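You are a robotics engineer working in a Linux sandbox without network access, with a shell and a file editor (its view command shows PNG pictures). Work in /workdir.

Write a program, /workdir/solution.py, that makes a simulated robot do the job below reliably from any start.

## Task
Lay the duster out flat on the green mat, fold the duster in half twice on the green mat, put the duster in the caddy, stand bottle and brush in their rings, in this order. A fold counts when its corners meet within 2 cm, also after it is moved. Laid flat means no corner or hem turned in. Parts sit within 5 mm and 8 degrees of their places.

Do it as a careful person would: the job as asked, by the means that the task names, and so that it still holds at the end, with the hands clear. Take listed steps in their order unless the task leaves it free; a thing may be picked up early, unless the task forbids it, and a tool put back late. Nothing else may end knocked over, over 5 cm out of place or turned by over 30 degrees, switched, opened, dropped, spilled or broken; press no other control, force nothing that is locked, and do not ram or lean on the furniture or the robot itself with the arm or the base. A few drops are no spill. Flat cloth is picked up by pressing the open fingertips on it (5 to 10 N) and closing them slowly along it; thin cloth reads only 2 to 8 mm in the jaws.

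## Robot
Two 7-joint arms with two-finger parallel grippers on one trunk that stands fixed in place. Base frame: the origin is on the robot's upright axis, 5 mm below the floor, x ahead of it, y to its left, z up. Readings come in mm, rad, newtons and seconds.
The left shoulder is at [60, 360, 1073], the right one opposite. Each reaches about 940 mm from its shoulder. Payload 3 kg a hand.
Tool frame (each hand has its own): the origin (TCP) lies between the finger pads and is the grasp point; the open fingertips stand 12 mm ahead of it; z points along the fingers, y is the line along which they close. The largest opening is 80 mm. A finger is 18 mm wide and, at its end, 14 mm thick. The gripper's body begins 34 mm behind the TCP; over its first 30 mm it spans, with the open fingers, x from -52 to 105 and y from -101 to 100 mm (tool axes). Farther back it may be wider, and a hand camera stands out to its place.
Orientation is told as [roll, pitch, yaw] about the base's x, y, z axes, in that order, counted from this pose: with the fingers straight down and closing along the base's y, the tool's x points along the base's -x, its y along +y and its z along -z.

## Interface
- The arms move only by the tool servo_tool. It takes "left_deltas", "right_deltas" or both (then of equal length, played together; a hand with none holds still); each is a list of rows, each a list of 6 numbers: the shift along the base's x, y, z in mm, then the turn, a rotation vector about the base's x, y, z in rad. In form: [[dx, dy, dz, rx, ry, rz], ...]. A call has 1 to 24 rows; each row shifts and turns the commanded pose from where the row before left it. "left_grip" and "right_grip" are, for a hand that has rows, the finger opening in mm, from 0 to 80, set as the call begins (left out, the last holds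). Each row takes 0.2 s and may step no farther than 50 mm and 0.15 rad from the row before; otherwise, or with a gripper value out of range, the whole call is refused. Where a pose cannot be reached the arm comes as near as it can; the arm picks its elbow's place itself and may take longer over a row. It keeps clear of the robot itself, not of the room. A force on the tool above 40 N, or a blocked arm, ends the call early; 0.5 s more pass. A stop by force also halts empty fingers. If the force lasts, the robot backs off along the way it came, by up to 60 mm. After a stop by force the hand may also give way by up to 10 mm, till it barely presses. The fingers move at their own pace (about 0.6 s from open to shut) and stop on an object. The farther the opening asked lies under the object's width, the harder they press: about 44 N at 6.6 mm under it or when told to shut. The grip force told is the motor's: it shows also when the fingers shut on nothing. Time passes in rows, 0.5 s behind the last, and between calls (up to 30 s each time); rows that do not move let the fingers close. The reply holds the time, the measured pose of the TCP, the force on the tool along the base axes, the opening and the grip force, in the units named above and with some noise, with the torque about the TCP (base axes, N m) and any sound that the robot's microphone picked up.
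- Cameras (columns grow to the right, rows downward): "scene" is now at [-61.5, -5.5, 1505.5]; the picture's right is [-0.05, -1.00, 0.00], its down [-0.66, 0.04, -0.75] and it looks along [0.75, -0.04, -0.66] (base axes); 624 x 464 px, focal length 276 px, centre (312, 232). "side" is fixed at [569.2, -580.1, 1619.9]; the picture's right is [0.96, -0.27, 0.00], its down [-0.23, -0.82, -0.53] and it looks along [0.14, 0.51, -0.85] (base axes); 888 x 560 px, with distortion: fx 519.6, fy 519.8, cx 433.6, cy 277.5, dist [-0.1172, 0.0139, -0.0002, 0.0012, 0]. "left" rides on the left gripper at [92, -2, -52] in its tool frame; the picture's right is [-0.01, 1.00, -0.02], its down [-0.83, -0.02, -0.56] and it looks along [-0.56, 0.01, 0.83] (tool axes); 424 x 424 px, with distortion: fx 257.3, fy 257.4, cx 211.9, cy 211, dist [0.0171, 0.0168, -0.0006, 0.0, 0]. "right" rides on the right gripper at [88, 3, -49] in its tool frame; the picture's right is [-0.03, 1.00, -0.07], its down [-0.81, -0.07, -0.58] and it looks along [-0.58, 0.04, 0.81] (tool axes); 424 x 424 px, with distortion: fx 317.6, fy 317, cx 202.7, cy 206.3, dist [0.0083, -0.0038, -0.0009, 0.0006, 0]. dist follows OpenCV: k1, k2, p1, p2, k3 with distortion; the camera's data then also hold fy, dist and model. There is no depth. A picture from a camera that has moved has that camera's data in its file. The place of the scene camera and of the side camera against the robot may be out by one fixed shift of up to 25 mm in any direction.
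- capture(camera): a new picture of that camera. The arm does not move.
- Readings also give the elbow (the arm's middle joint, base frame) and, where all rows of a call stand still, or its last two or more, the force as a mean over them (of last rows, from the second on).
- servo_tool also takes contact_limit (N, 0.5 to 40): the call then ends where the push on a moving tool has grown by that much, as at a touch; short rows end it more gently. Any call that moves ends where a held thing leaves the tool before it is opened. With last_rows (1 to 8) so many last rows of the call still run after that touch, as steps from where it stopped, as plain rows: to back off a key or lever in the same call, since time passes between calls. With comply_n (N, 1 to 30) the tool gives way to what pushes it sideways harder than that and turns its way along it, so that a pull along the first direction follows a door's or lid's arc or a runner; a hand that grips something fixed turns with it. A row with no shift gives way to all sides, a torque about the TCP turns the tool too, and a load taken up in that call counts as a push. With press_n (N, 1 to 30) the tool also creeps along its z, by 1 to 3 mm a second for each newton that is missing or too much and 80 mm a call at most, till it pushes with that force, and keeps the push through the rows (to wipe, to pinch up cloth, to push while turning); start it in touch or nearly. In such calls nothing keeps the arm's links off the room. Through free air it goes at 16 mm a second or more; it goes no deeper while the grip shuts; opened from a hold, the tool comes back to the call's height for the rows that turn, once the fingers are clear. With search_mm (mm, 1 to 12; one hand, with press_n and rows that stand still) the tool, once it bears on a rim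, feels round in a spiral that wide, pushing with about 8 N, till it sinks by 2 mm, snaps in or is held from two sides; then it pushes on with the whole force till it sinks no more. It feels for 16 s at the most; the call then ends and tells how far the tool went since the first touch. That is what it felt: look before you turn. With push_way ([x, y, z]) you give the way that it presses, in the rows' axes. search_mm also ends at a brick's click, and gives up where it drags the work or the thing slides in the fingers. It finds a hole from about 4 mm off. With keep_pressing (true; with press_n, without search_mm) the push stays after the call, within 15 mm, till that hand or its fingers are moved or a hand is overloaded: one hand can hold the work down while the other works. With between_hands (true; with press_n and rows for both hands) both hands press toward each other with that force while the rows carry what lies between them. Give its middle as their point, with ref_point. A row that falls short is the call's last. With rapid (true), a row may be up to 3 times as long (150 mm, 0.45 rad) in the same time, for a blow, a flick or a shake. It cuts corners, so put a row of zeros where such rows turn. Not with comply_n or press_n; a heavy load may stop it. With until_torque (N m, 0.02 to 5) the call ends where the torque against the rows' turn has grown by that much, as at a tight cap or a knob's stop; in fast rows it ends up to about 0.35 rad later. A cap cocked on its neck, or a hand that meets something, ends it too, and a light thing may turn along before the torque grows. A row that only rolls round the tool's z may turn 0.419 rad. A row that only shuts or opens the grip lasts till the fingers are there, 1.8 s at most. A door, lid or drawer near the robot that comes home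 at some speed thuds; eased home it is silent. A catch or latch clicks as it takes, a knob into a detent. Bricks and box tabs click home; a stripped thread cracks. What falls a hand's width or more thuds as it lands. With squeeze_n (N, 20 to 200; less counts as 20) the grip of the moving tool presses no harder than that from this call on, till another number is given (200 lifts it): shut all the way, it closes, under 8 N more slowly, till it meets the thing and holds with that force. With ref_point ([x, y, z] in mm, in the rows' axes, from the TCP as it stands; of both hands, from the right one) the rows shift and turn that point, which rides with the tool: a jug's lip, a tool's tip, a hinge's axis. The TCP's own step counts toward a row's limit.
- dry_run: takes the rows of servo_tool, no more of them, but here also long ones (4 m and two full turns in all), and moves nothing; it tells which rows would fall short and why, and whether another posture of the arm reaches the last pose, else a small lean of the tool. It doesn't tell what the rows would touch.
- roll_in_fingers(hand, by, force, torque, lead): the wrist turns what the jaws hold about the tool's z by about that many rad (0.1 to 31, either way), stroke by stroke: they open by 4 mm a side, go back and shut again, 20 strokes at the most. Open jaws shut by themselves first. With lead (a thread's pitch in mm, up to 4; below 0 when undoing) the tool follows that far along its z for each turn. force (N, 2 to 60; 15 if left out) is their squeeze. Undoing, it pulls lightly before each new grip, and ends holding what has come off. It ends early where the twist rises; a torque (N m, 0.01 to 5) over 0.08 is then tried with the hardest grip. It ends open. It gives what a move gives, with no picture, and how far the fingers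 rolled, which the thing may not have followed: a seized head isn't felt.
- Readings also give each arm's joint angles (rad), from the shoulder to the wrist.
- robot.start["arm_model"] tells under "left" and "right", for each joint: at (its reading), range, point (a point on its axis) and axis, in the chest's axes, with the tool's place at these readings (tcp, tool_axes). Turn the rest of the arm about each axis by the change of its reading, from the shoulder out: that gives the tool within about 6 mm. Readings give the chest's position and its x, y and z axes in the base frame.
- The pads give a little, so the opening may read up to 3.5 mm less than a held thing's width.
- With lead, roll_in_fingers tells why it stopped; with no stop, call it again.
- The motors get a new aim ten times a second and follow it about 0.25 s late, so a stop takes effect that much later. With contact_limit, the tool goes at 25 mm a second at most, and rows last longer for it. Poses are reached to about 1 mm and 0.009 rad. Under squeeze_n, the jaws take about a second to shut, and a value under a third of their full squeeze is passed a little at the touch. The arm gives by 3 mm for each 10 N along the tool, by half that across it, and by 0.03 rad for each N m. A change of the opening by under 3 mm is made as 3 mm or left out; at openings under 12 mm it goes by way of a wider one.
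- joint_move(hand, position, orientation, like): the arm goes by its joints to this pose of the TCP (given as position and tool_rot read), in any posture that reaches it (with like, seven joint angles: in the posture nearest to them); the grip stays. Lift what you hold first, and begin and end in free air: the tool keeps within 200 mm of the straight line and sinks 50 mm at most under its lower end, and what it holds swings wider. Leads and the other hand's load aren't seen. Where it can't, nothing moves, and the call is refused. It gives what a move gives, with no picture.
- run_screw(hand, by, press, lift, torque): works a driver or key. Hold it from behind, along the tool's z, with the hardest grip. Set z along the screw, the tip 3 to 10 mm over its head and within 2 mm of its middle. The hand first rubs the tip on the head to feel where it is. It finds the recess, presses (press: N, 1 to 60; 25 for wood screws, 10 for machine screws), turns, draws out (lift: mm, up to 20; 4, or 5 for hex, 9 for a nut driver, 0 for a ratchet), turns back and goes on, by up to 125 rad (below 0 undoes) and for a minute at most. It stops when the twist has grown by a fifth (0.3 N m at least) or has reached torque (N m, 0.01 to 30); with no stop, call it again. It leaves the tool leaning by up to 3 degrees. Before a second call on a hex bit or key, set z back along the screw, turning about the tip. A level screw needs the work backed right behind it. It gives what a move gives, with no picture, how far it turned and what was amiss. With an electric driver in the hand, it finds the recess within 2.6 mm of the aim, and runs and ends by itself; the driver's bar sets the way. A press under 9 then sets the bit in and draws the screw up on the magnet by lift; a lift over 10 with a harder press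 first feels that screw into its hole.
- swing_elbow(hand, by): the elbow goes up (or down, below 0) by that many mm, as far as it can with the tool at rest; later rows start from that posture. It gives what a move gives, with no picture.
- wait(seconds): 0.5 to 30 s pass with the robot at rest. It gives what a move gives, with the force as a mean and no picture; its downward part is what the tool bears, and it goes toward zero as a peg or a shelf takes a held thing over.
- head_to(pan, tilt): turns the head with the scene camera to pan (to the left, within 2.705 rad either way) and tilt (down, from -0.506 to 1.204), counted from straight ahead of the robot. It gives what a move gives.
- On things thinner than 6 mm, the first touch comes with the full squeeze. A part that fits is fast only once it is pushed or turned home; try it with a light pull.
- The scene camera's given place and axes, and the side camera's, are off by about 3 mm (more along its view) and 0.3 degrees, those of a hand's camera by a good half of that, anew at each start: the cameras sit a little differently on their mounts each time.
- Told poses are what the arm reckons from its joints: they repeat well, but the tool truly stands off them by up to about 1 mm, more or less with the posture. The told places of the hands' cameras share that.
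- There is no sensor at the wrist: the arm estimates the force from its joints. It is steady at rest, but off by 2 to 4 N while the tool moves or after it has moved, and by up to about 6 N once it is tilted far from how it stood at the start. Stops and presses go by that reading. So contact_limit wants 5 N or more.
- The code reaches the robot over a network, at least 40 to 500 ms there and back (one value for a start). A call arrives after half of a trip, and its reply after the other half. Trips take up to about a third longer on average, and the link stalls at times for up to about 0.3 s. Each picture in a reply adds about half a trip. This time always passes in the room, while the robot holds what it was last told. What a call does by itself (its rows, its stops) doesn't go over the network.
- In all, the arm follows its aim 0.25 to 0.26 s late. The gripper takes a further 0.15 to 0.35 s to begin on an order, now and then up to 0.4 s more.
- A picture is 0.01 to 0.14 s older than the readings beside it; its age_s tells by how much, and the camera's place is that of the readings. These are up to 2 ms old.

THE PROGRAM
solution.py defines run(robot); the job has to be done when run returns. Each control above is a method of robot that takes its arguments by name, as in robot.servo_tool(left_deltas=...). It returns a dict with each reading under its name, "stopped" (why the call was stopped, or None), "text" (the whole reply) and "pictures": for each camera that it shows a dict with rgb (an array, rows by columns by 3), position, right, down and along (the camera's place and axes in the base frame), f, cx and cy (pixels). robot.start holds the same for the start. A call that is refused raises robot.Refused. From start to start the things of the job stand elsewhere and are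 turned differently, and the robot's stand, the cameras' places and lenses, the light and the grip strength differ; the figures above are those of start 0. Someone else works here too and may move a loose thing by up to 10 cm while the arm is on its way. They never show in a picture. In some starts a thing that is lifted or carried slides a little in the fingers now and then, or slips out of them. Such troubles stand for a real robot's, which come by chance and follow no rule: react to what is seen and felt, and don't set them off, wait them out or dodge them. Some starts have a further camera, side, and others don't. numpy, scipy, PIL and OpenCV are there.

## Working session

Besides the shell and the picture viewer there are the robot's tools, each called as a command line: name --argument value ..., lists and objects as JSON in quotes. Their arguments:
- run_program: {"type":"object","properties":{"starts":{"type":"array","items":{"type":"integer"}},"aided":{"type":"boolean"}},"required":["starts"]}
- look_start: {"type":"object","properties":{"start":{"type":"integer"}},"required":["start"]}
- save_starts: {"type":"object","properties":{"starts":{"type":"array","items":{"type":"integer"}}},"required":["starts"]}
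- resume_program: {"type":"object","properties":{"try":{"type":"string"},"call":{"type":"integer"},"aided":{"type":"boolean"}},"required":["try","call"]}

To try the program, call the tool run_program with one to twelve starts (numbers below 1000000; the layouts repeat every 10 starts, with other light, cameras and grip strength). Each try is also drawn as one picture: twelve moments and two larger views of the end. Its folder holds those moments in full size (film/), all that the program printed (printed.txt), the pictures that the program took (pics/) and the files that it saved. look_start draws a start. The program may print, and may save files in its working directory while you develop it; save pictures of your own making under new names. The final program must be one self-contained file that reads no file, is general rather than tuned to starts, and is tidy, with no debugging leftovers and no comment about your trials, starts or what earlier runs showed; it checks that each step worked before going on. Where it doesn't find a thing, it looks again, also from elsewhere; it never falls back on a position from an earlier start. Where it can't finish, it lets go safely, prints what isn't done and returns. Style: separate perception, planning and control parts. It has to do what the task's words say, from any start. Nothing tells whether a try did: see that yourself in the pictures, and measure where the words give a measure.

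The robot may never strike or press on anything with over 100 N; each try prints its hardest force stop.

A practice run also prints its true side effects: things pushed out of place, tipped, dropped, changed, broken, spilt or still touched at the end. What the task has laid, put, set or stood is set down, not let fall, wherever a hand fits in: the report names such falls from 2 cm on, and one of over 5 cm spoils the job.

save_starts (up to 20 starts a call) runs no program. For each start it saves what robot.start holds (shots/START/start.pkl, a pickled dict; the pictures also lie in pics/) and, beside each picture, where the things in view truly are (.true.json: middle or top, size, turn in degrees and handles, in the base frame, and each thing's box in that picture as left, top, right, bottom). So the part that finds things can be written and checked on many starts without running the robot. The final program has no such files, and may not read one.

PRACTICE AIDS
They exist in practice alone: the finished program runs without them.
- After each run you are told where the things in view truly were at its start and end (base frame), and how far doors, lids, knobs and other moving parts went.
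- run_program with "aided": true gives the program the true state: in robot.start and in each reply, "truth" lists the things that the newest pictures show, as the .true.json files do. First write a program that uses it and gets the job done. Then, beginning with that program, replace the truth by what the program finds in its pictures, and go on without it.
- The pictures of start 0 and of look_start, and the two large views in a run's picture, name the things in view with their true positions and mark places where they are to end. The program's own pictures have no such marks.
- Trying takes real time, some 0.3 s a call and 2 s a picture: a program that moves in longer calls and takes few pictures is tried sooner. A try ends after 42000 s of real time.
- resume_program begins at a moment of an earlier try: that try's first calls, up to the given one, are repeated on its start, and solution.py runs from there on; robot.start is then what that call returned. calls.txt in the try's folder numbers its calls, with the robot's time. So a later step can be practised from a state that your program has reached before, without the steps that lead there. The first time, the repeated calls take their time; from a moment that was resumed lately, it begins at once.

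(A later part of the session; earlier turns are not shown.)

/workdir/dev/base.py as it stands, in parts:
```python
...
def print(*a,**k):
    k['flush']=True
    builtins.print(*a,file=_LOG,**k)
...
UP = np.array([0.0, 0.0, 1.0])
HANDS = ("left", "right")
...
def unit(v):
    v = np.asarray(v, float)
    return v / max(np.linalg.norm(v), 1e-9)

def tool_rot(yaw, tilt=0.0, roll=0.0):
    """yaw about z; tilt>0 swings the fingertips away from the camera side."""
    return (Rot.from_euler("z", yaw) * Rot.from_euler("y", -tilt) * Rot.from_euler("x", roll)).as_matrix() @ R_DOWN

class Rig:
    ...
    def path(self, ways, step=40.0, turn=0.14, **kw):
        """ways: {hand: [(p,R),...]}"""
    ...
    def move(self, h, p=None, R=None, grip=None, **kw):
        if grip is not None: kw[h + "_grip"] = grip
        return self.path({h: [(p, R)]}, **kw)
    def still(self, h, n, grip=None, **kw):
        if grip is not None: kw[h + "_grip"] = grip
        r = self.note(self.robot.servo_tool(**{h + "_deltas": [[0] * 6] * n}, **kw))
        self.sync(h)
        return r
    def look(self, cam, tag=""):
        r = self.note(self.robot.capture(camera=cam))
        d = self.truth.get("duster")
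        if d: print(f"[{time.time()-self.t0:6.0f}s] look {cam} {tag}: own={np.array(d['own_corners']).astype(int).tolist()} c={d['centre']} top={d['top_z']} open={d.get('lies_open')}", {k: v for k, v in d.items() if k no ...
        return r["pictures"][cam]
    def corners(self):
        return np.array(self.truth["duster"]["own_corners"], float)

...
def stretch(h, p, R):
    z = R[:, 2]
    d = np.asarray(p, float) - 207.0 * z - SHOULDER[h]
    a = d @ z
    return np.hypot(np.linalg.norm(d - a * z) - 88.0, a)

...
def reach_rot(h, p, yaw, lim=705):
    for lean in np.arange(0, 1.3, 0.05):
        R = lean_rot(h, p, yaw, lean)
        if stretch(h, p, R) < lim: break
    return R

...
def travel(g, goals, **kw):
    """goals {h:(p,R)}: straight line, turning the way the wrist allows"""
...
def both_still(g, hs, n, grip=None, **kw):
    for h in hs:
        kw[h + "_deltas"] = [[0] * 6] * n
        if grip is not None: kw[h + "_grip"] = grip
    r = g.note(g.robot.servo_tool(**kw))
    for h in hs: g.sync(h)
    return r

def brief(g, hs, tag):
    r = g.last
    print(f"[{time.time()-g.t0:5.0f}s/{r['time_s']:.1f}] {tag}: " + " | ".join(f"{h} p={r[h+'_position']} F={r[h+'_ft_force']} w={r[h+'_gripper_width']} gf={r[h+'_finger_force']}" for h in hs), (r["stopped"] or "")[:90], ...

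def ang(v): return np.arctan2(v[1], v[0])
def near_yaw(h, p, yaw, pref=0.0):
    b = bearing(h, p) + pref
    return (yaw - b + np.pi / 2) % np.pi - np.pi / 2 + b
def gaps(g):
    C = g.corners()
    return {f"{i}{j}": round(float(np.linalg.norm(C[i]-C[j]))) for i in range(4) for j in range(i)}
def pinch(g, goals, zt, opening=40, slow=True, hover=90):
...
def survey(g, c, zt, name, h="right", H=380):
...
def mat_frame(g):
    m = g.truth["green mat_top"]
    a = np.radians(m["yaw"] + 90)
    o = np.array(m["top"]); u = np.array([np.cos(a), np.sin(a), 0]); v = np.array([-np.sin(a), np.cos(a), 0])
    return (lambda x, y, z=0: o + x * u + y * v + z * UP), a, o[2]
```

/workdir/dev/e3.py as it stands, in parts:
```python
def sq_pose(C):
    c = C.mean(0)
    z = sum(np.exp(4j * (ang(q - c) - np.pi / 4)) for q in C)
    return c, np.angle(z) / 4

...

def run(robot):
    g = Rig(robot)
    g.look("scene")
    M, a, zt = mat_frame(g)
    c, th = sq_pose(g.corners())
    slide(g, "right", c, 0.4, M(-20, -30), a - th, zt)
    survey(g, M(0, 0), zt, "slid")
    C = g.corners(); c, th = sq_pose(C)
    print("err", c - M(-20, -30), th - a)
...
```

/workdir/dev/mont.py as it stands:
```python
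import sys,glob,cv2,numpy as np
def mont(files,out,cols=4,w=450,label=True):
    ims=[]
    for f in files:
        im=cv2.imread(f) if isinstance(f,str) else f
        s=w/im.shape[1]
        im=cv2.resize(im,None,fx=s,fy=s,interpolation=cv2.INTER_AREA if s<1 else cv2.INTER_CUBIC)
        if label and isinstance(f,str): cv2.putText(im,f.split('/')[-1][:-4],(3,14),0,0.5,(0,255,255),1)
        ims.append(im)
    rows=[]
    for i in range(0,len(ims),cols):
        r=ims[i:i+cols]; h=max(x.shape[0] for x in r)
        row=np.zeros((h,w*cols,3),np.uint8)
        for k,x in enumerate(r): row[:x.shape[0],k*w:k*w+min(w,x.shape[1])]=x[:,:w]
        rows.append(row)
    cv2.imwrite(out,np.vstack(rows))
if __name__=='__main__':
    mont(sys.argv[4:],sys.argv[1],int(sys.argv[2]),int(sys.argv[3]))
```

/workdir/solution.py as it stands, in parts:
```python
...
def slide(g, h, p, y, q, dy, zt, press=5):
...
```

View /workdir/tmp/a.png

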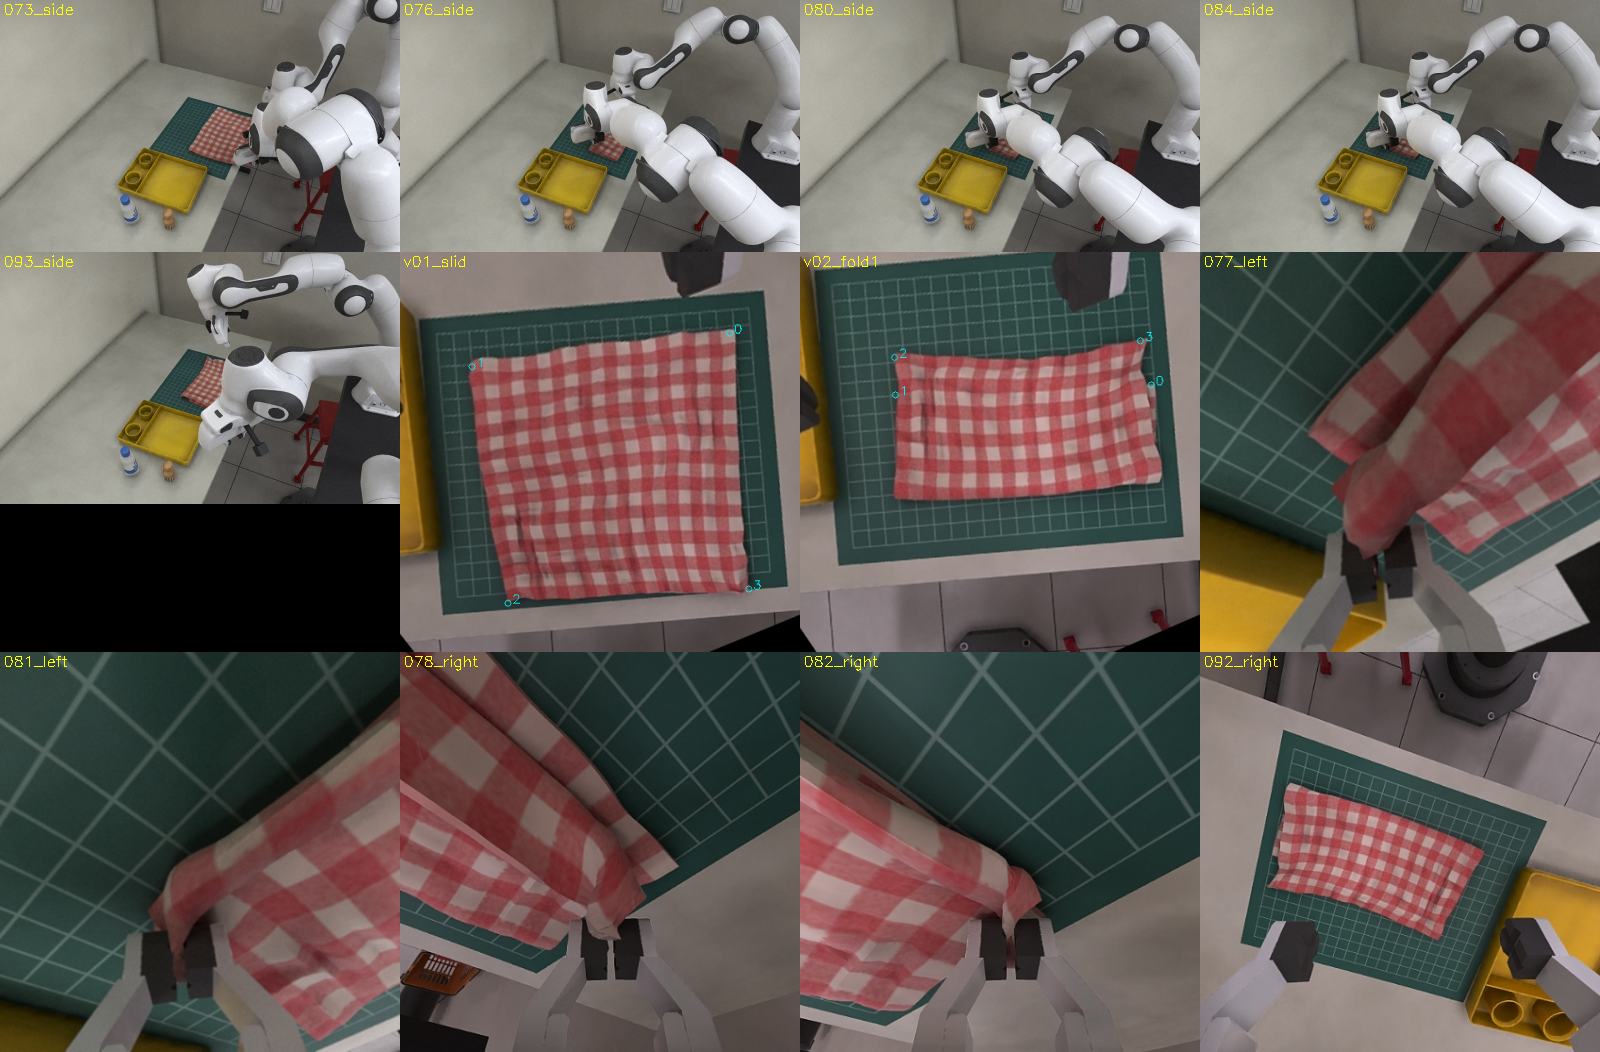

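```bash
cd /workdir/dev && sed -n '36,52p' ../runs/004_start8/calls.txt | tr '\n' ';'; python3 - <<'EOF'
s=open('e3.py').read()
b=open('base.py').read()
open('base.py','w').write(b+s[:s.index("def run(robot)")])
EOF
cat > e4.py <<'EOF'
def run(robot):
    g = Rig(robot)
    g.look("scene")
    M, a, zt = mat_frame(g)
    C = g.corners(); c, th = sq_pose(C)
    u = np.array([np.cos(th), np.sin(th), 0]); v = np.array([-np.sin(th), np.cos(th), 0])
    def pick(su, sv): return int(np.argmax((C - c) @ (su * u + sv * v)))
    near = {"left": pick(-1, 1), "right": pick(-1, -1)}; far = {"left": pick(1, 1), "right": pick(1, -1)}
    goals = {}; yaws = {}
    for h, s in (("left", 1), ("right", -1)):
        p = C[near[h]] + 6 * u - s * 14 * v; p[2] = zt
        yaws[h] = th + np.pi
        goals[h] = (p, reach_rot(h, p, yaws[h]))
    travel(g, {"right": (goals["right"][0] + [0, 0, 120], goals["right"][1])}, turn=0.149)
    pinch(g, goals, zt)
    def at(x, z):
        return {h: (goals[h][0] + x * u + z * UP, reach_rot(h, goals[h][0] + x * u + z * UP, yaws[h])) for h in HANDS}
    def go(*pts, step=20):
        pts = [at(*p) for p in pts]
        g.path({h: [w[h] for w in pts] for h in HANDS}, step=step)
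    go((0, 40), (-110, 60)); brief(g, HANDS, "back")
    go((-50, 120), (30, 140), (100, 100), (125, 60)); brief(g, HANDS, "over"); g.look("left"); g.look("right")
    C = g.corners()
    tgt = {}
    for h, s in (("left", 1), ("right", -1)):
        p = C[far[h]] - 16 * s * v - 35 * u; p[2] = zt + 30
        tgt[h] = [(p, reach_rot(h, p, yaws[h]))]
    g.path(tgt, step=15); brief(g, HANDS, "down"); g.look("left"); g.look("right")
    both_still(g, HANDS, 2, grip=40); g.look("right")
    g.path({h: [(g.pose[h][0] + [0, 0, 80], None)] for h in HANDS}, step=20)
    travel(g, {"left": ([450, 330, 1050], tool_rot(-0.5))})
    survey(g, M(-60, 0), zt, "fold1"); print(gaps(g))
    C = g.corners()
    # second fold: right hand, middle of the right end, closing along that end
    A = (C[far["right"]] + C[near["right"]]) / 2; B = (C[far["left"]] + C[near["left"]]) / 2
    v = unit((B - A) * [1, 1, 0]); u = np.cross(v, UP)
    p = A - 70 * u + 10 * v; p[2] = zt
    y = ang(v)
    pinch(g, {"right": (p, reach_rot("right", p, y))}, zt, opening=50)
    g.look("right")
    L = np.linalg.norm(B - A)
    def go(*pts, step=20):
        g.path({"right": [(p + x * v + z * UP, reach_rot("right", p + x * v + z * UP, y)) for x, z in pts]}, step=step)
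    go((10, 60)); g.look("right"); g.look("side")
    go((60, 120), (130, 140)); g.look("side")
    go((210, 100), (L - 50, 40)); g.look("side"); g.look("right")
    g.still("right", 2, grip=50)
    g.move("right", g.pose["right"][0] + [0, 0, 80])
    survey(g, M(-60, 0), zt, "fold2"); print(gaps(g)); g.look("side")
EOF
cat base.py e4.py > ../solution.py
```

```text
36 62.4 s servo_tool;37 62.5 s capture;38 62.7 s capture;39 65.1 s servo_tool;40 66.1 s servo_tool;41 67.8 s servo_tool;42 68.8 s servo_tool;43 70.6 s servo_tool;44 71.6 s servo_tool;45 71.8 s capture;46 74.2 s servo_tool;47 74.3 s capture;48 79.9 s servo_tool;49 81.2 s servo_tool;50 86.7 s servo_tool;51 87.7 s servo_tool;52 89.4 s servo_tool;
```

resume_program --try "004_start8" --call 47 --aided true

```text
start 8: the program ran to its end; ended at 135 s after 40 calls; force stops 0; side effects: none; picture: runs/005_start8/film.png
truly, at the start (base frame, mm): duster middle [813.0, -329.0, 762.0], its own corners [[803.0, -354.0, 745.0], [920.0, -368.0, 745.0], [783.0, -219.0, 746.0], [662.0, -387.0, 747.0]], 35% lying open; green mat top [752.0, -72.0, 742.0], turned -85.0 degrees; caddy top [723.0, 235.0, 746.0], turned -83.0 degrees; caddy middle [763.0, 240.0, 762.0], turned -83.0 degrees; shelf cleaner bottle middle [771.0, 434.0, 813.0], turned -61.0 degrees; round shelf brush middle [642.0, 387.0, 790.0], turned -78.0 degrees
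truly, at the end (base frame, mm): duster middle [712.0, -29.0, 762.0], its own corners [[640.0, -48.0, 761.0], [782.0, 35.0, 745.0], [731.0, 33.0, 758.0], [651.0, -88.0, 768.0]], 21% lying open; green mat top [752.0, -72.0, 742.0], turned -85.0 degrees; caddy top [724.0, 236.0, 746.0], turned -83.0 degrees; caddy middle [763.0, 241.0, 762.0], turned -83.0 degrees; shelf cleaner bottle middle [771.0, 434.0, 813.0], turned -61.0 degrees; round shelf brush middle [642.0, 387.0, 790.0], turned -78.0 degrees
```

```bash
cd /workdir; d=$(ls -d runs/005*); cut -c1-200 $d/log.txt | grep -v "look left\|look side"; python3 dev/mont.py tmp/a.png 5 330 $(ls $d/pics/*left.png | tail -2) $(ls $d/pics/*right.png | tail -9) $(ls $d/pics/*side.png | tail -3 | head -2) $d/v*.png 
```

```text
[     1s] look scene : own=[[895, -228, 745], [855, 82, 745], [571, 36, 752], [588, -249, 752]] c=[728.0, -86.0, 745.0] top=753.0 open=0.9 {}
[   12s/88.5] pressed: left p=[578.7, 23.1, 757.7] F=[0.4, 1.5, 5.8] w=40.0 gf=0.0 | right p=[592.9, -234.7, 758.1] F=[-2.7, -2.0, 7.4] w=39.8 gf=0.1 
[   16s/90.1] shut: left p=[579.1, 21.5, 757.6] F=[2.1, -1.6, 7.4] w=4.4 gf=23.0 | right p=[593.3, -233.7, 758.1] F=[0.1, 2.2, 7.2] w=4.6 gf=22.6 
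[   23s/92.4] back: left p=[468.7, 12.4, 798.1] F=[2.1, -0.8, -0.5] w=4.4 gf=23.1 | right p=[483.3, -247.5, 799.0] F=[-0.3, 1.6, -0.2] w=4.6 gf=22.8 
[   35s/96.6] over: left p=[702.2, 35.6, 802.9] F=[0.1, -0.9, 1.3] w=4.4 gf=23.3 | right p=[716.2, -220.4, 802.6] F=[-0.2, 1.0, 1.1] w=4.6 gf=22.6 
[    37s] look right : own=[[765, -267, 745], [762, 44, 745], [694, 36, 795], [709, -222, 804]] c=[701.0, -102.0, 756.0] top=804.0 open=0.43 {}
[   42s/98.4] down: left p=[726.7, 19.8, 772.8] F=[-0.8, -9.2, -0.5] w=4.6 gf=23.0 | right p=[727.5, -248.4, 772.5] F=[-0.8, 12.1, -0.1] w=4.6 gf=23.2 
[    43s] look right : own=[[762, -275, 745], [769, 35, 745], [719, 20, 765], [721, -249, 774]] c=[706.0, -113.0, 750.0] top=774.0 open=0.44 {}
[    52s] look right : own=[[762, -274, 745], [770, 35, 745], [717, 32, 762], [721, -263, 767]] c=[706.0, -113.0, 750.0] top=769.0 open=0.44 {}
   short left [725.5  16.2 852.2] [727.6  25.  851.7] ["left joints allow a turn about the tool's z of: [1.396, -4.887]", "right joints allow a turn about the tool's z of: [5.585, -1.047]"]
   short right [ 727.2 -245.2  851.9] [ 727.6 -254.2  852.2] ["left joints allow a turn about the tool's z of: [1.396, -4.887]", "right joints allow a turn about the tool's z of: [5.585, -1.047]"]
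[    59s] look right : own=[[762, -274, 745], [770, 35, 745], [718, 34, 760], [721, -263, 767]] c=[706.0, -113.0, 750.0] top=769.0 open=0.44 {}
[    62s] look right fold1: own=[[762, -274, 745], [770, 35, 745], [718, 34, 760], [721, -263, 767]] c=[706.0, -113.0, 750.0] top=769.0 open=0.44 {}
{'10': 309, '20': 311, '21': 54, '30': 48, '31': 303, '32': 297}
[   71s/119.5] pressed: right p=[673.3, -257.5, 761.7] F=[-0.1, 1.0, 7.1] w=49.5 gf=0.1 
[   78s/122.0] shut: right p=[673.2, -257.5, 761.9] F=[0.7, 1.3, 5.9] w=11.3 gf=23.3 
[    79s] look right : own=[[742, -278, 745], [770, 35, 745], [718, 34, 760], [705, -261, 770]] c=[704.0, -114.0, 750.0] top=771.0 open=0.42 {}
[    84s] look right : own=[[728, -277, 745], [770, 35, 745], [718, 34, 760], [703, -259, 780]] c=[702.0, -112.0, 755.0] top=801.0 open=0.4 {}
[   104s] look right : own=[[629, -47, 763], [771, 37, 745], [719, 34, 758], [637, -87, 773]] c=[701.0, -30.0, 760.0] top=809.0 open=0.2 {}
[   117s] look right fold2: own=[[640, -48, 761], [782, 35, 745], [731, 33, 758], [651, -88, 768]] c=[712.0, -29.0, 762.0] top=804.0 open=0.21 {}
{'10': 165, '20': 122, '21': 53, '30': 42, '31': 181, '32': 145}
```

View /workdir/tmp/a.png

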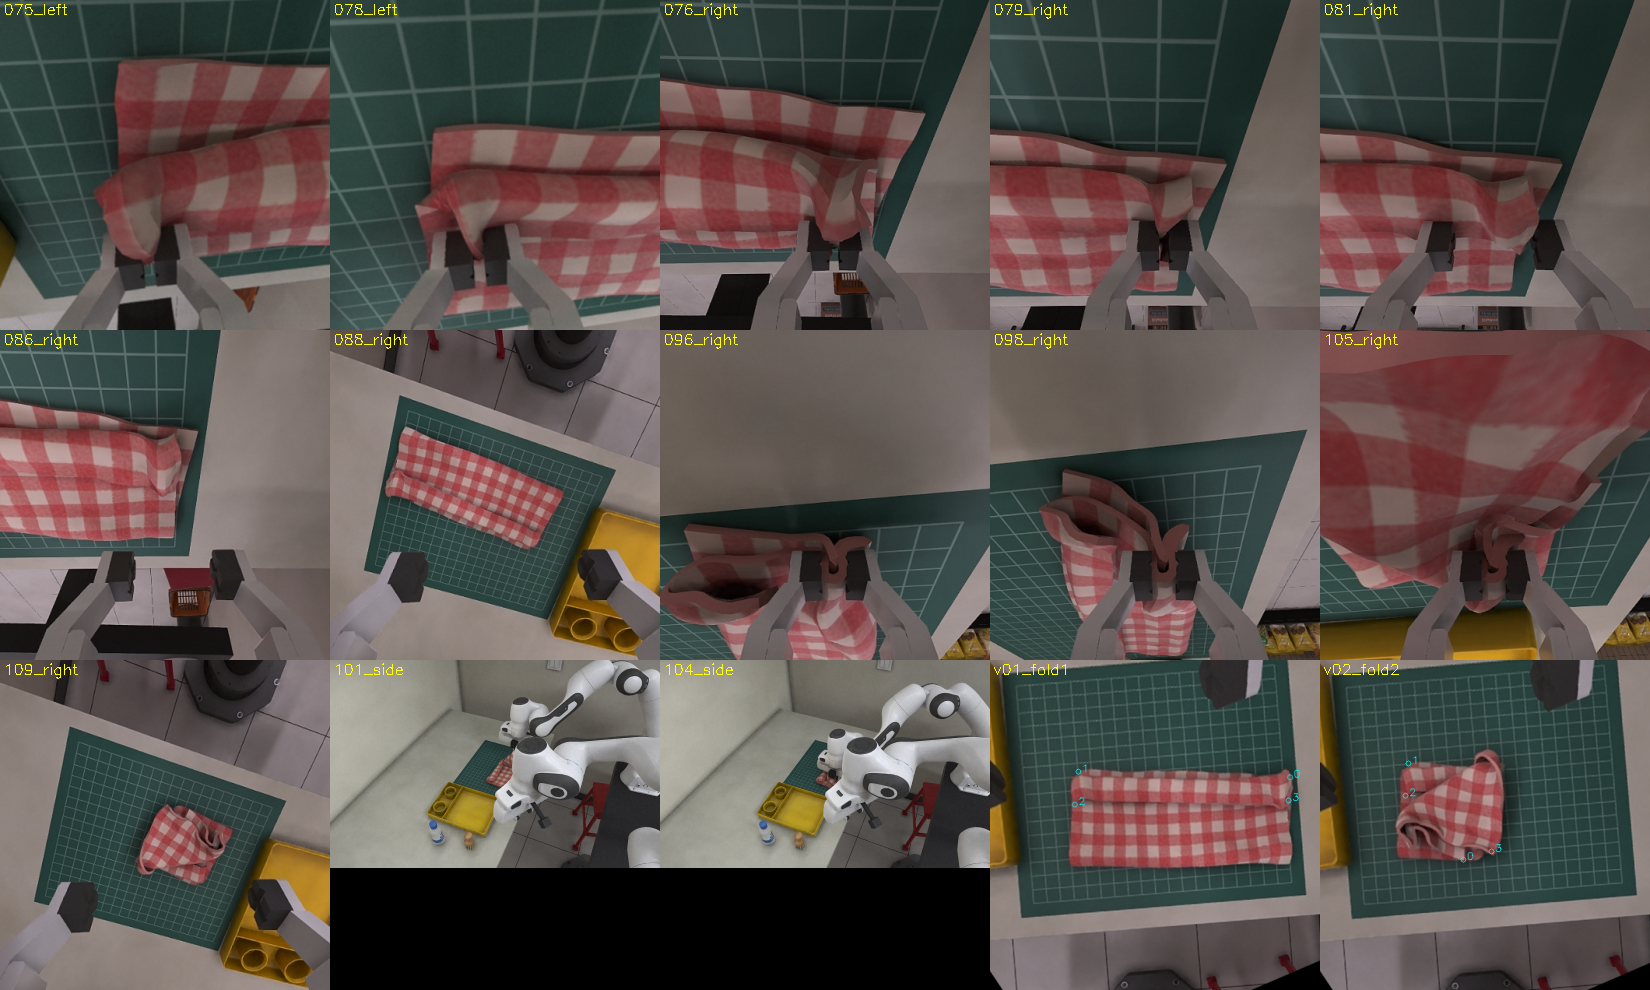

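```bash
cd /workdir/dev && cat >> base.py <<'EOF'

def rot_about(axis, a): return Rot.from_rotvec(a * np.asarray(axis, float)).as_matrix()

def hand_points():
    def box(xs, ys, zs): return np.array(np.meshgrid(xs, ys, zs)).reshape(3, -1).T
    t = np.linspace(0, 2 * np.pi, 12, endpoint=False)
    wrist = np.vstack([np.c_[r * np.cos(t), r * np.sin(t), np.full(12, z)] for z, r in ((-110, 46), (-160, 50), (-210, 56), (-280, 56))])
    return np.vstack([box([-22, 0, 22], np.linspace(-101, 101, 11), [-36]), box([-32, 32], np.linspace(-101, 101, 5), [-70, -95]),
                      box([-52], [-30, 0, 30], [-50, -90]), box([75, 106], [-18, 18], [-34, -68]), wrist])
HP = hand_points()

def clearance(g, p, R):
    P = p + HP @ R.T
    cd = g.truth["caddy"]; a = np.radians(cd["yaw"]); zt = cd["foot_top_z"][0]
    d = P - np.array(cd["centre"])
    q = np.c_[np.abs(d @ [np.cos(a), np.sin(a), 0]) - 105, np.abs(d @ [-np.sin(a), np.cos(a), 0]) - 145, d[:, 2] - 20]
    return min(q.max(1).min(), (P[:, 2] - zt).min())

def rng_of(g):
    return np.random.default_rng(int(10 * g.robot.start["pictures"]["scene"]["f"] + 10000 * g.robot.start["pictures"]["left"]["f"]))

PARK_L = ([450, 330, 1050], tool_rot(-0.5))
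def release(g, hs, opening=40, up=80):
    both_still(g, hs, 2, grip=opening)
    g.path({h: [(g.pose[h][0] + [0, 0, up], None)] for h in hs}, step=25)

def to_flat(g, rng):
    M, a, zt = mat_frame(g)
    c = np.array(g.truth["duster"]["centre"])
    travel(g, {"left": PARK_L})
    survey(g, c, zt, "heap")
    C = g.corners()
    d = unit((c - C[2]) * [1, 1, 0])
    p = C[2] + 10 * d
    y = near_yaw("right", p, ang(d), -0.6)
    pinch(g, {"right": (p, reach_rot("right", p, y))}, zt)
    hz = rng.choice([30, 60, 100]); tx = rng.choice([-90, -30, 30])
    print("DRAG", hz, tx)
    g.move("right", g.pose["right"][0] + [0, 20, hz - 15], step=20)
    q = M(tx, 150, hz)
    travel(g, {"right": (q, reach_rot("right", q, a - 1.2))}, step=25)
    q = M(tx, 160, 22)
    g.move("right", q, step=20)
    release(g, ["right"])
    survey(g, M(0, 0), zt, "dragged")
    if g.truth["duster"]["lies_open"] < 0.85: return False
    for k in range(3):
        c, th = sq_pose(g.corners())
        dth = (a - th + np.pi / 4) % (np.pi / 2) - np.pi / 4
        e = (M(-18, -35) - c) * [1, 1, 0]
        print("slide err", e, round(dth, 3))
        if np.linalg.norm(e) < 12 and abs(dth) < 0.05: break
        slide(g, "right", c, 0.4 - dth / 2, c + e * 1.1, dth * 1.1, zt)
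        g.look("scene")
    survey(g, M(0, 0), zt, "slid")
    return True

def fold1(g, skew, pitch0, pitch1, hz, short, inset):
    M, a, zt = mat_frame(g)
    C = g.corners(); c, th = sq_pose(C)
    u = np.array([np.cos(th), np.sin(th), 0]); v = np.array([-np.sin(th), np.cos(th), 0])
    def pick(su, sv): return int(np.argmax((C - c) @ (su * u + sv * v)))
    near = {"left": pick(-1, 1), "right": pick(-1, -1)}; far = {"left": pick(1, 1), "right": pick(1, -1)}
    goals = {}; R0 = {}
    for h, s in (("left", 1), ("right", -1)):
        k = skew / 0.785
        p = C[near[h]] + inset * (0.5 + 0.2 * k) * u - s * inset * (1 - 0.3 * k) * v; p[2] = zt
        R0[h] = tool_rot(th + np.pi - s * skew)
        R = rot_about(v, -pitch0) @ R0[h]
        p = p - 12 * R[:, 2] * [1, 1, 0]
        goals[h] = (p, R)
        print("clear", h, clearance(g, p + 15 * UP, R))
    travel(g, {"right": (goals["right"][0] + [0, 0, 120], goals["right"][1])}, turn=0.149)
    pinch(g, goals, zt, opening=36)
    def at(x, z, pitch):
        o = {}
        for h in HANDS:
            p = goals[h][0] + x * u + z * UP
            for pt in np.arange(pitch, 1.0, 0.03):
                R = rot_about(v, -pt) @ R0[h]
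                if stretch(h, p, R) < 708: break
            o[h] = (p, R)
        return o
    def go(*pts, step=20):
        pts = [at(*p) for p in pts]
        g.path({h: [w[h] for w in pts] for h in HANDS}, step=step)
    go((0, 40, pitch0), (-140, 50, pitch0)); brief(g, HANDS, "back")
    g.look("scene"); C = g.corners()
    X = np.mean([(C[far[h]] - goals[h][0]) @ u for h in HANDS])
    go((X - 230, 110, (pitch0 + pitch1) / 2), (X - 160, 145, pitch1), (X - 100, 125, pitch1), (X - short, hz, pitch1)); brief(g, HANDS, "over"); g.look("left"); g.look("right")
    release(g, HANDS, 36, 70)
    travel(g, {"left": PARK_L})
    survey(g, M(-60, 0), zt, "fold1")
    C = g.corners()
    print("FOLD1", dict(skew=skew, p0=pitch0, p1=pitch1, hz=hz, short=short, inset=inset), [np.array([(C[near[h]] - C[far[h]]) @ w for w in (u, v, UP)]).round().tolist() for h in HANDS], g.truth["duster"]["lies_open"])
EOF
cat > e5.py <<'EOF'
def run(robot):
    g = Rig(robot); rng = rng_of(g)
    if not to_flat(g, rng): return
    skew = float(rng.choice([0, 0, 0.785]))
    p0 = 0.7 if skew == 0 else 0.0
    hz = float(rng.choice([45, 70]))
    fold1(g, skew, p0, -0.35, hz, 40 + (hz - 30) * 0.5, 10)
EOF
cat base.py e5.py > ../solution.py
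```

```text
(no output)
```

run_program --starts '[1,11,21,2,12,22,8,18,7,17,6,10]' --aided true

```text
start 1: the program ran to its end; ended at 27 s after 16 calls; force stops 0; side effects: none; picture: runs/006_start1/film.png
truly, at the start (base frame, mm): duster middle [824.0, -272.0, 763.0], its own corners [[815.0, -294.0, 745.0], [937.0, -311.0, 745.0], [765.0, -173.0, 747.0], [689.0, -323.0, 748.0]], 32% lying open; green mat top [754.0, 8.0, 742.0], turned -80.0 degrees; caddy top [721.0, 304.0, 746.0], turned -60.0 degrees; caddy middle [756.0, 324.0, 762.0], turned -60.0 degrees; shelf cleaner bottle middle [732.0, 487.0, 813.0], turned -61.0 degrees; round shelf brush middle [619.0, 444.0, 790.0], turned -88.0 degrees
truly, at the end (base frame, mm): duster middle [802.0, -32.0, 748.0], its own corners [[851.0, -247.0, 745.0], [936.0, -59.0, 745.0], [760.0, 185.0, 752.0], [610.0, -73.0, 748.0]], 80% lying open; green mat top [754.0, 8.0, 742.0], turned -80.0 degrees; caddy top [721.0, 304.0, 746.0], turned -60.0 degrees; caddy middle [756.0, 324.0, 762.0], turned -60.0 degrees; shelf cleaner bottle middle [732.0, 487.0, 813.0], turned -61.0 degrees; round shelf brush middle [619.0, 444.0, 790.0], turned -88.0 degrees
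truly, parts that move: ceiling light switch turns from -7 (shut) to 7 (open) degrees: 7 at the start, 7 to 7 on the way, 7 at the end; shelf light switch turns from -7 (shut) to 7 (open) degrees: 7 at the start, 7 to 7 on the way, 7 at the end

start 11: the program ran to its end; ended at 87 s after 55 calls; force stops 0; side effects: none; picture: runs/006_start11/film.png
truly, at the start (base frame, mm): duster middle [824.0, -272.0, 763.0], its own corners [[815.0, -294.0, 745.0], [937.0, -311.0, 745.0], [765.0, -173.0, 747.0], [689.0, -323.0, 748.0]], 32% lying open; green mat top [754.0, 8.0, 742.0], turned -80.0 degrees; caddy top [721.0, 304.0, 746.0], turned -60.0 degrees; caddy middle [756.0, 324.0, 762.0], turned -60.0 degrees; shelf cleaner bottle middle [732.0, 487.0, 813.0], turned -61.0 degrees; round shelf brush middle [619.0, 444.0, 790.0], turned -88.0 degrees
truly, at the end (base frame, mm): duster middle [712.0, -12.0, 749.0], its own corners [[813.0, -157.0, 745.0], [781.0, 145.0, 745.0], [775.0, 137.0, 753.0], [779.0, -169.0, 746.0]], 51% lying open; green mat top [754.0, 8.0, 742.0], turned -80.0 degrees; caddy top [721.0, 304.0, 746.0], turned -60.0 degrees; caddy middle [756.0, 324.0, 762.0], turned -60.0 degrees; shelf cleaner bottle middle [732.0, 487.0, 813.0], turned -61.0 degrees; round shelf brush middle [619.0, 444.0, 790.0], turned -88.0 degrees
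truly, parts that move: ceiling light switch turns from -7 (shut) to 7 (open) degrees: 7 at the start, 7 to 7 on the way, 7 at the end; shelf light switch turns from -7 (shut) to 7 (open) degrees: 7 at the start, 7 to 7 on the way, 7 at the end

start 21: the program ran to its end; ended at 90 s after 55 calls; force stops 0; side effects: none; picture: runs/006_start21/film.png
truly, at the start (base frame, mm): duster middle [824.0, -272.0, 763.0], its own corners [[815.0, -294.0, 745.0], [937.0, -311.0, 745.0], [765.0, -173.0, 747.0], [689.0, -323.0, 748.0]], 32% lying open; green mat top [754.0, 8.0, 742.0], turned -80.0 degrees; caddy top [721.0, 304.0, 746.0], turned -60.0 degrees; caddy middle [756.0, 324.0, 762.0], turned -60.0 degrees; shelf cleaner bottle middle [732.0, 487.0, 813.0], turned -61.0 degrees; round shelf brush middle [619.0, 444.0, 790.0], turned -88.0 degrees
truly, at the end (base frame, mm): duster middle [669.0, 21.0, 752.0], its own corners [[818.0, -109.0, 745.0], [738.0, 180.0, 745.0], [716.0, 109.0, 752.0], [555.0, -131.0, 755.0]], 63% lying open; green mat top [754.0, 8.0, 742.0], turned -80.0 degrees; caddy top [721.0, 304.0, 746.0], turned -60.0 degrees; caddy middle [756.0, 324.0, 762.0], turned -60.0 degrees; shelf cleaner bottle middle [732.0, 487.0, 813.0], turned -61.0 degrees; round shelf brush middle [619.0, 444.0, 790.0], turned -88.0 degrees
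truly, parts that move: ceiling light switch turns from -7 (shut) to 7 (open) degrees: 7 at the start, 7 to 7 on the way, 7 at the end; shelf light switch turns from -7 (shut) to 7 (open) degrees: 7 at the start, 7 to 7 on the way, 7 at the end

start 2: the program ran to its end; ended at 91 s after 55 calls; force stops 0; side effects: none; picture: runs/006_start2/film.png
truly, at the start (base frame, mm): duster middle [795.0, -375.0, 764.0], its own corners [[777.0, -391.0, 747.0], [872.0, -480.0, 748.0], [825.0, -267.0, 749.0], [646.0, -338.0, 750.0]], 34% lying open; green mat top [766.0, -156.0, 745.0], turned -94.0 degrees; caddy top [714.0, 167.0, 749.0], turned -95.0 degrees; caddy middle [754.0, 163.0, 765.0], turned -95.0 degrees; shelf cleaner bottle middle [860.0, 314.0, 816.0], turned -81.0 degrees; round shelf brush middle [728.0, 339.0, 793.0], turned -88.0 degrees
truly, at the end (base frame, mm): duster middle [685.0, -161.0, 752.0], its own corners [[766.0, -328.0, 748.0], [780.0, -18.0, 748.0], [741.0, -60.0, 786.0], [732.0, -291.0, 758.0]], 51% lying open; green mat top [766.0, -156.0, 745.0], turned -94.0 degrees; caddy top [714.0, 167.0, 749.0], turned -95.0 degrees; caddy middle [754.0, 163.0, 765.0], turned -95.0 degrees; shelf cleaner bottle middle [860.0, 314.0, 816.0], turned -81.0 degrees; round shelf brush middle [728.0, 339.0, 793.0], turned -88.0 degrees
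truly, parts that move: ceiling light switch turns from -7 (shut) to 7 (open) degrees: 7 at the start, 7 to 7 on the way, 7 at the end; shelf light switch turns from -7 (shut) to 7 (open) degrees: 7 at the start, 7 to 7 on the way, 7 at the end

start 12: the program ran to its end; ended at 30 s after 16 calls; force stops 0; side effects: none; picture: runs/006_start12/film.png
truly, at the start (base frame, mm): duster middle [795.0, -375.0, 764.0], its own corners [[777.0, -391.0, 747.0], [872.0, -480.0, 748.0], [825.0, -267.0, 749.0], [646.0, -338.0, 750.0]], 34% lying open; green mat top [766.0, -156.0, 745.0], turned -94.0 degrees; caddy top [714.0, 167.0, 749.0], turned -95.0 degrees; caddy middle [754.0, 163.0, 765.0], turned -95.0 degrees; shelf cleaner bottle middle [860.0, 314.0, 816.0], turned -81.0 degrees; round shelf brush middle [728.0, 339.0, 793.0], turned -88.0 degrees
truly, at the end (base frame, mm): duster middle [754.0, -214.0, 750.0], its own corners [[767.0, -383.0, 748.0], [938.0, -166.0, 748.0], [682.0, 5.0, 750.0], [585.0, -273.0, 750.0]], 80% lying open; green mat top [766.0, -156.0, 745.0], turned -94.0 degrees; caddy top [714.0, 167.0, 749.0], turned -95.0 degrees; caddy middle [754.0, 163.0, 765.0], turned -95.0 degrees; shelf cleaner bottle middle [860.0, 314.0, 816.0], turned -81.0 degrees; round shelf brush middle [728.0, 339.0, 793.0], turned -88.0 degrees
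truly, parts that move: ceiling light switch turns from -7 (shut) to 7 (open) degrees: 7 at the start, 7 to 7 on the way, 7 at the end; shelf light switch turns from -7 (shut) to 7 (open) degrees: 7 at the start, 7 to 7 on the way, 7 at the end

start 22: the program ran to its end; ended at 28 s after 16 calls; force stops 0; side effects: none; picture: runs/006_start22/film.png
truly, at the start (base frame, mm): duster middle [795.0, -375.0, 764.0], its own corners [[777.0, -391.0, 747.0], [872.0, -480.0, 748.0], [825.0, -267.0, 749.0], [646.0, -338.0, 750.0]], 34% lying open; green mat top [766.0, -156.0, 745.0], turned -94.0 degrees; caddy top [714.0, 167.0, 749.0], turned -95.0 degrees; caddy middle [754.0, 163.0, 765.0], turned -95.0 degrees; shelf cleaner bottle middle [860.0, 314.0, 816.0], turned -81.0 degrees; round shelf brush middle [728.0, 339.0, 793.0], turned -88.0 degrees
truly, at the end (base frame, mm): duster middle [780.0, -198.0, 750.0], its own corners [[810.0, -418.0, 748.0], [975.0, -170.0, 748.0], [737.0, 11.0, 755.0], [593.0, -214.0, 750.0]], 82% lying open; green mat top [766.0, -156.0, 745.0], turned -94.0 degrees; caddy top [714.0, 167.0, 749.0], turned -95.0 degrees; caddy middle [754.0, 163.0, 765.0], turned -95.0 degrees; shelf cleaner bottle middle [860.0, 314.0, 816.0], turned -81.0 degrees; round shelf brush middle [728.0, 339.0, 793.0], turned -88.0 degrees
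truly, parts that move: ceiling light switch turns from -7 (shut) to 7 (open) degrees: 7 at the start, 7 to 7 on the way, 7 at the end; shelf light switch turns from -7 (shut) to 7 (open) degrees: 7 at the start, 7 to 7 on the way, 7 at the end

start 8: the program ran to its end; ended at 90 s after 55 calls; force stops 0; side effects: none; picture: runs/006_start8/film.png
truly, at the start (base frame, mm): duster middle [813.0, -329.0, 762.0], its own corners [[803.0, -354.0, 745.0], [920.0, -368.0, 745.0], [783.0, -219.0, 746.0], [662.0, -387.0, 747.0]], 35% lying open; green mat top [752.0, -72.0, 742.0], turned -85.0 degrees; caddy top [723.0, 235.0, 746.0], turned -83.0 degrees; caddy middle [763.0, 240.0, 762.0], turned -83.0 degrees; shelf cleaner bottle middle [771.0, 434.0, 813.0], turned -61.0 degrees; round shelf brush middle [642.0, 387.0, 790.0], turned -78.0 degrees
truly, at the end (base frame, mm): duster middle [692.0, -61.0, 750.0], its own corners [[839.0, -195.0, 745.0], [773.0, 93.0, 745.0], [777.0, 15.0, 751.0], [536.0, -165.0, 748.0]], 60% lying open; green mat top [752.0, -72.0, 742.0], turned -85.0 degrees; caddy top [723.0, 235.0, 746.0], turned -83.0 degrees; caddy middle [763.0, 240.0, 762.0], turned -83.0 degrees; shelf cleaner bottle middle [771.0, 434.0, 813.0], turned -61.0 degrees; round shelf brush middle [642.0, 387.0, 790.0], turned -78.0 degrees
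truly, parts that move: ceiling light switch turns from -7 (shut) to 7 (open) degrees: 7 at the start, 7 to 7 on the way, 7 at the end; shelf light switch turns from -7 (shut) to 7 (open) degrees: 7 at the start, 7 to 7 on the way, 7 at the end

start 18: the program ran to its end; ended at 103 s after 58 calls; force stops 0; side effects: none; picture: runs/006_start18/film.png
truly, at the start (base frame, mm): duster middle [813.0, -329.0, 762.0], its own corners [[803.0, -354.0, 745.0], [920.0, -368.0, 745.0], [783.0, -219.0, 746.0], [662.0, -387.0, 747.0]], 35% lying open; green mat top [752.0, -72.0, 742.0], turned -85.0 degrees; caddy top [723.0, 235.0, 746.0], turned -83.0 degrees; caddy middle [763.0, 240.0, 762.0], turned -83.0 degrees; shelf cleaner bottle middle [771.0, 434.0, 813.0], turned -61.0 degrees; round shelf brush middle [642.0, 387.0, 790.0], turned -78.0 degrees
truly, at the end (base frame, mm): duster middle [683.0, -102.0, 750.0], its own corners [[733.0, -282.0, 745.0], [774.0, 29.0, 745.0], [775.0, 41.0, 746.0], [746.0, -233.0, 755.0]], 50% lying open; green mat top [752.0, -72.0, 742.0], turned -85.0 degrees; caddy top [723.0, 235.0, 746.0], turned -83.0 degrees; caddy middle [763.0, 240.0, 762.0], turned -83.0 degrees; shelf cleaner bottle middle [771.0, 434.0, 813.0], turned -61.0 degrees; round shelf brush middle [642.0, 387.0, 790.0], turned -78.0 degrees
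truly, parts that move: ceiling light switch turns from -7 (shut) to 7 (open) degrees: 7 at the start, 7 to 7 on the way, 7 at the end; shelf light switch turns from -7 (shut) to 7 (open) degrees: 7 at the start, 7 to 7 on the way, 7 at the end

start 7: the program ran to its end; ended at 100 s after 55 calls; force stops 0; side effects: none; picture: runs/006_start7/film.png
truly, at the start (base frame, mm): duster middle [817.0, -388.0, 759.0], its own corners [[807.0, -412.0, 742.0], [927.0, -447.0, 742.0], [790.0, -278.0, 744.0], [664.0, -430.0, 744.0]], 35% lying open; green mat top [762.0, -110.0, 740.0], turned -84.0 degrees; caddy top [655.0, 175.0, 743.0], turned -81.0 degrees; caddy middle [694.0, 181.0, 759.0], turned -81.0 degrees; shelf cleaner bottle middle [783.0, 353.0, 810.0], turned -99.0 degrees; round shelf brush middle [634.0, 378.0, 787.0], turned -112.0 degrees
truly, at the end (base frame, mm): duster middle [667.0, -147.0, 748.0], its own corners [[779.0, -299.0, 742.0], [742.0, 10.0, 742.0], [728.0, -30.0, 749.0], [731.0, -245.0, 759.0]], 55% lying open; green mat top [762.0, -110.0, 740.0], turned -84.0 degrees; caddy top [655.0, 175.0, 743.0], turned -81.0 degrees; caddy middle [694.0, 181.0, 759.0], turned -81.0 degrees; shelf cleaner bottle middle [783.0, 353.0, 810.0], turned -99.0 degrees; round shelf brush middle [634.0, 378.0, 787.0], turned -112.0 degrees

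start 17: the program ran to its end; ended at 95 s after 55 calls; force stops 0; side effects: none; picture: runs/006_start17/film.png
truly, at the start (base frame, mm): duster middle [817.0, -388.0, 759.0], its own corners [[807.0, -412.0, 742.0], [927.0, -447.0, 742.0], [790.0, -278.0, 744.0], [664.0, -430.0, 744.0]], 35% lying open; green mat top [762.0, -110.0, 740.0], turned -84.0 degrees; caddy top [655.0, 175.0, 743.0], turned -81.0 degrees; caddy middle [694.0, 181.0, 759.0], turned -81.0 degrees; shelf cleaner bottle middle [783.0, 353.0, 810.0], turned -99.0 degrees; round shelf brush middle [633.0, 378.0, 787.0], turned -112.0 degrees
truly, at the end (base frame, mm): duster middle [746.0, -139.0, 746.0], its own corners [[852.0, -304.0, 742.0], [869.0, -28.0, 742.0], [637.0, 31.0, 747.0], [638.0, -270.0, 744.0]], 67% lying open; green mat top [762.0, -110.0, 740.0], turned -84.0 degrees; caddy top [655.0, 175.0, 743.0], turned -81.0 degrees; caddy middle [694.0, 181.0, 759.0], turned -81.0 degrees; shelf cleaner bottle middle [783.0, 353.0, 810.0], turned -99.0 degrees; round shelf brush middle [633.0, 378.0, 787.0], turned -112.0 degrees
truly, parts that move: ceiling light switch turns from -7 (shut) to 7 (open) degrees: 7 at the start, 7 to 7 on the way, 7 at the end; shelf light switch turns from -7 (shut) to 7 (open) degrees: 7 at the start, 7 to 7 on the way, 7 at the end

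start 6: the program ran to its end; ended at 27 s after 16 calls; force stops 0; side effects: none; picture: runs/006_start6/film.png
truly, at the start (base frame, mm): duster middle [766.0, -407.0, 751.0], its own corners [[746.0, -419.0, 734.0], [843.0, -494.0, 734.0], [769.0, -278.0, 735.0], [604.0, -402.0, 736.0]], 34% lying open; green mat top [775.0, -153.0, 731.0], turned -90.0 degrees; caddy top [710.0, 172.0, 735.0], turned -90.0 degrees; caddy middle [750.0, 172.0, 751.0], turned -90.0 degrees; shelf cleaner bottle middle [845.0, 346.0, 802.0], turned -115.0 degrees; round shelf brush middle [703.0, 339.0, 779.0], turned -67.0 degrees
truly, at the end (base frame, mm): duster middle [724.0, -182.0, 737.0], its own corners [[791.0, -394.0, 734.0], [855.0, -198.0, 737.0], [685.0, 33.0, 740.0], [542.0, -222.0, 726.0]], 74% lying open; green mat top [775.0, -153.0, 731.0], turned -90.0 degrees; caddy top [710.0, 172.0, 735.0], turned -90.0 degrees; caddy middle [750.0, 172.0, 751.0], turned -90.0 degrees; shelf cleaner bottle middle [845.0, 346.0, 802.0], turned -115.0 degrees; round shelf brush middle [703.0, 339.0, 779.0], turned -67.0 degrees
truly, parts that move: ceiling light switch turns from -7 (shut) to 7 (open) degrees: 7 at the start, 7 to 7 on the way, 7 at the end; shelf light switch turns from -7 (shut) to 7 (open) degrees: 7 at the start, 7 to 7 on the way, 7 at the end

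start 10: the program ran to its end; ended at 25 s after 16 calls; force stops 0; side effects: none; picture: runs/006_start10/film.png
truly, at the start (base frame, mm): duster middle [757.0, -393.0, 763.0], its own corners [[747.0, -414.0, 747.0], [868.0, -434.0, 748.0], [732.0, -291.0, 749.0], [609.0, -460.0, 749.0]], 36% lying open; green mat top [772.0, -140.0, 745.0], turned -85.0 degrees; caddy top [666.0, 158.0, 749.0], turned -84.0 degrees; caddy middle [706.0, 162.0, 765.0], turned -84.0 degrees; shelf cleaner bottle middle [794.0, 369.0, 816.0], turned -98.0 degrees; round shelf brush middle [667.0, 312.0, 793.0], turned -75.0 degrees
truly, at the end (base frame, mm): duster middle [785.0, -149.0, 752.0], its own corners [[727.0, -354.0, 748.0], [917.0, -243.0, 750.0], [798.0, 25.0, 761.0], [624.0, -79.0, 749.0]], 69% lying open; green mat top [772.0, -140.0, 745.0], turned -85.0 degrees; caddy top [666.0, 158.0, 749.0], turned -84.0 degrees; caddy middle [706.0, 162.0, 765.0], turned -84.0 degrees; shelf cleaner bottle middle [794.0, 369.0, 816.0], turned -98.0 degrees; round shelf brush middle [667.0, 312.0, 793.0], turned -75.0 degrees
truly, parts that move: ceiling light switch turns from -7 (shut) to 7 (open) degrees: 7 at the start, 7 to 7 on the way, 7 at the end; shelf light switch turns from -7 (shut) to 7 (open) degrees: 7 at the start, 7 to 7 on the way, 7 at the end
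```

```bash
cd /workdir; for d in runs/006*; do echo $d $(grep DRAG $d/log.txt) $(grep -o "dragged.*" $d/log.txt | grep -o "open=.*") $(grep "slide err" $d/log.txt); grep "FOLD1" $d/log.txt; done; python3 dev/mont.py tmp/a.png 6 280 runs/006*/v*dragged.png runs/006*/v*fold1.png
```

```text
runs/006_start1 DRAG 30 30 open=0.8 {}
runs/006_start10 DRAG 60 30 open=0.69 {}
runs/006_start11 DRAG 30 -90 open=0.9 {} slide err [12.6 17.7 -0. ] 0.516 slide err [ 1.6 13.2 -0. ] 0.41 slide err [-3.1 6.9 -0. ] 0.294
FOLD1 {'skew': 0.0, 'p0': 0.7, 'p1': -0.35, 'hz': 70.0, 'short': 60.0, 'inset': 10} [[-6.0, -8.0, 8.0], [-33.0, -13.0, 1.0]] 0.51
runs/006_start12 DRAG 60 -90 open=0.8 {}
runs/006_start17 DRAG 30 -90 open=0.88 {} slide err [ 7.3 17.6 -0. ] 0.479 slide err [ 0.5 7.6 -0. ] 0.403 slide err [ 0. 3.1 -0. ] 0.293
FOLD1 {'skew': 0.0, 'p0': 0.7, 'p1': -0.35, 'hz': 45.0, 'short': 47.5, 'inset': 10} [[-237.0, 37.0, 5.0], [-216.0, 13.0, 2.0]] 0.67
runs/006_start18 DRAG 30 -30 open=0.9 {} slide err [-32.1 16.6 -0. ] 0.605 slide err [-5.6 -5.7 -0. ] 0.329 slide err [ -1.6 -12.9 -0. ] 0.222
FOLD1 {'skew': 0.785, 'p0': 0.0, 'p1': -0.35, 'hz': 70.0, 'short': 60.0, 'inset': 10} [[0.0, 12.0, 1.0], [10.0, 50.0, 10.0]] 0.5
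runs/006_start2 DRAG 60 -30 open=0.85 {} slide err [-25.9 17.6 -0. ] 0.621 slide err [-4.6 5.1 -0. ] 0.294 slide err [ 3.1 0.6 -0. ] 0.182
FOLD1 {'skew': 0.0, 'p0': 0.7, 'p1': -0.35, 'hz': 45.0, 'short': 47.5, 'inset': 10} [[-30.0, -49.0, 38.0], [-41.0, 29.0, 10.0]] 0.51
runs/006_start21 DRAG 30 -90 open=0.92 {} slide err [10.9 12.4 -0. ] 0.52 slide err [ 7.1 10.7 -0. ] 0.359 slide err [ 3.4 9.7 -0. ] 0.233
FOLD1 {'skew': 0.0, 'p0': 0.7, 'p1': -0.35, 'hz': 70.0, 'short': 60.0, 'inset': 10} [[-23.0, -71.0, 7.0], [-263.0, -19.0, 10.0]] 0.63
runs/006_start22 DRAG 100 -30 open=0.82 {}
runs/006_start6 DRAG 100 -90 open=0.74 {}
runs/006_start7 DRAG 30 30 open=0.91 {} slide err [-55.5 11.1 -0. ] 0.773 slide err [ 0.5 -11.2 -0. ] 0.288 slide err [12.3 -2.4 -0. ] 0.169
FOLD1 {'skew': 0.0, 'p0': 0.7, 'p1': -0.35, 'hz': 45.0, 'short': 47.5, 'inset': 10} [[-14.0, -40.0, 7.0], [-48.0, 54.0, 17.0]] 0.55
runs/006_start8 DRAG 30 -30 open=0.89 {} slide err [-31.9 15.3 -0. ] 0.595 slide err [-1.9 -4.2 -0. ] 0.344 slide err [ 3.1 -6.2 -0. ] 0.243
FOLD1 {'skew': 0.0, 'p0': 0.7, 'p1': -0.35, 'hz': 70.0, 'short': 60.0, 'inset': 10} [[12.0, -77.0, 6.0], [-304.0, -0.0, 3.0]] 0.6
```

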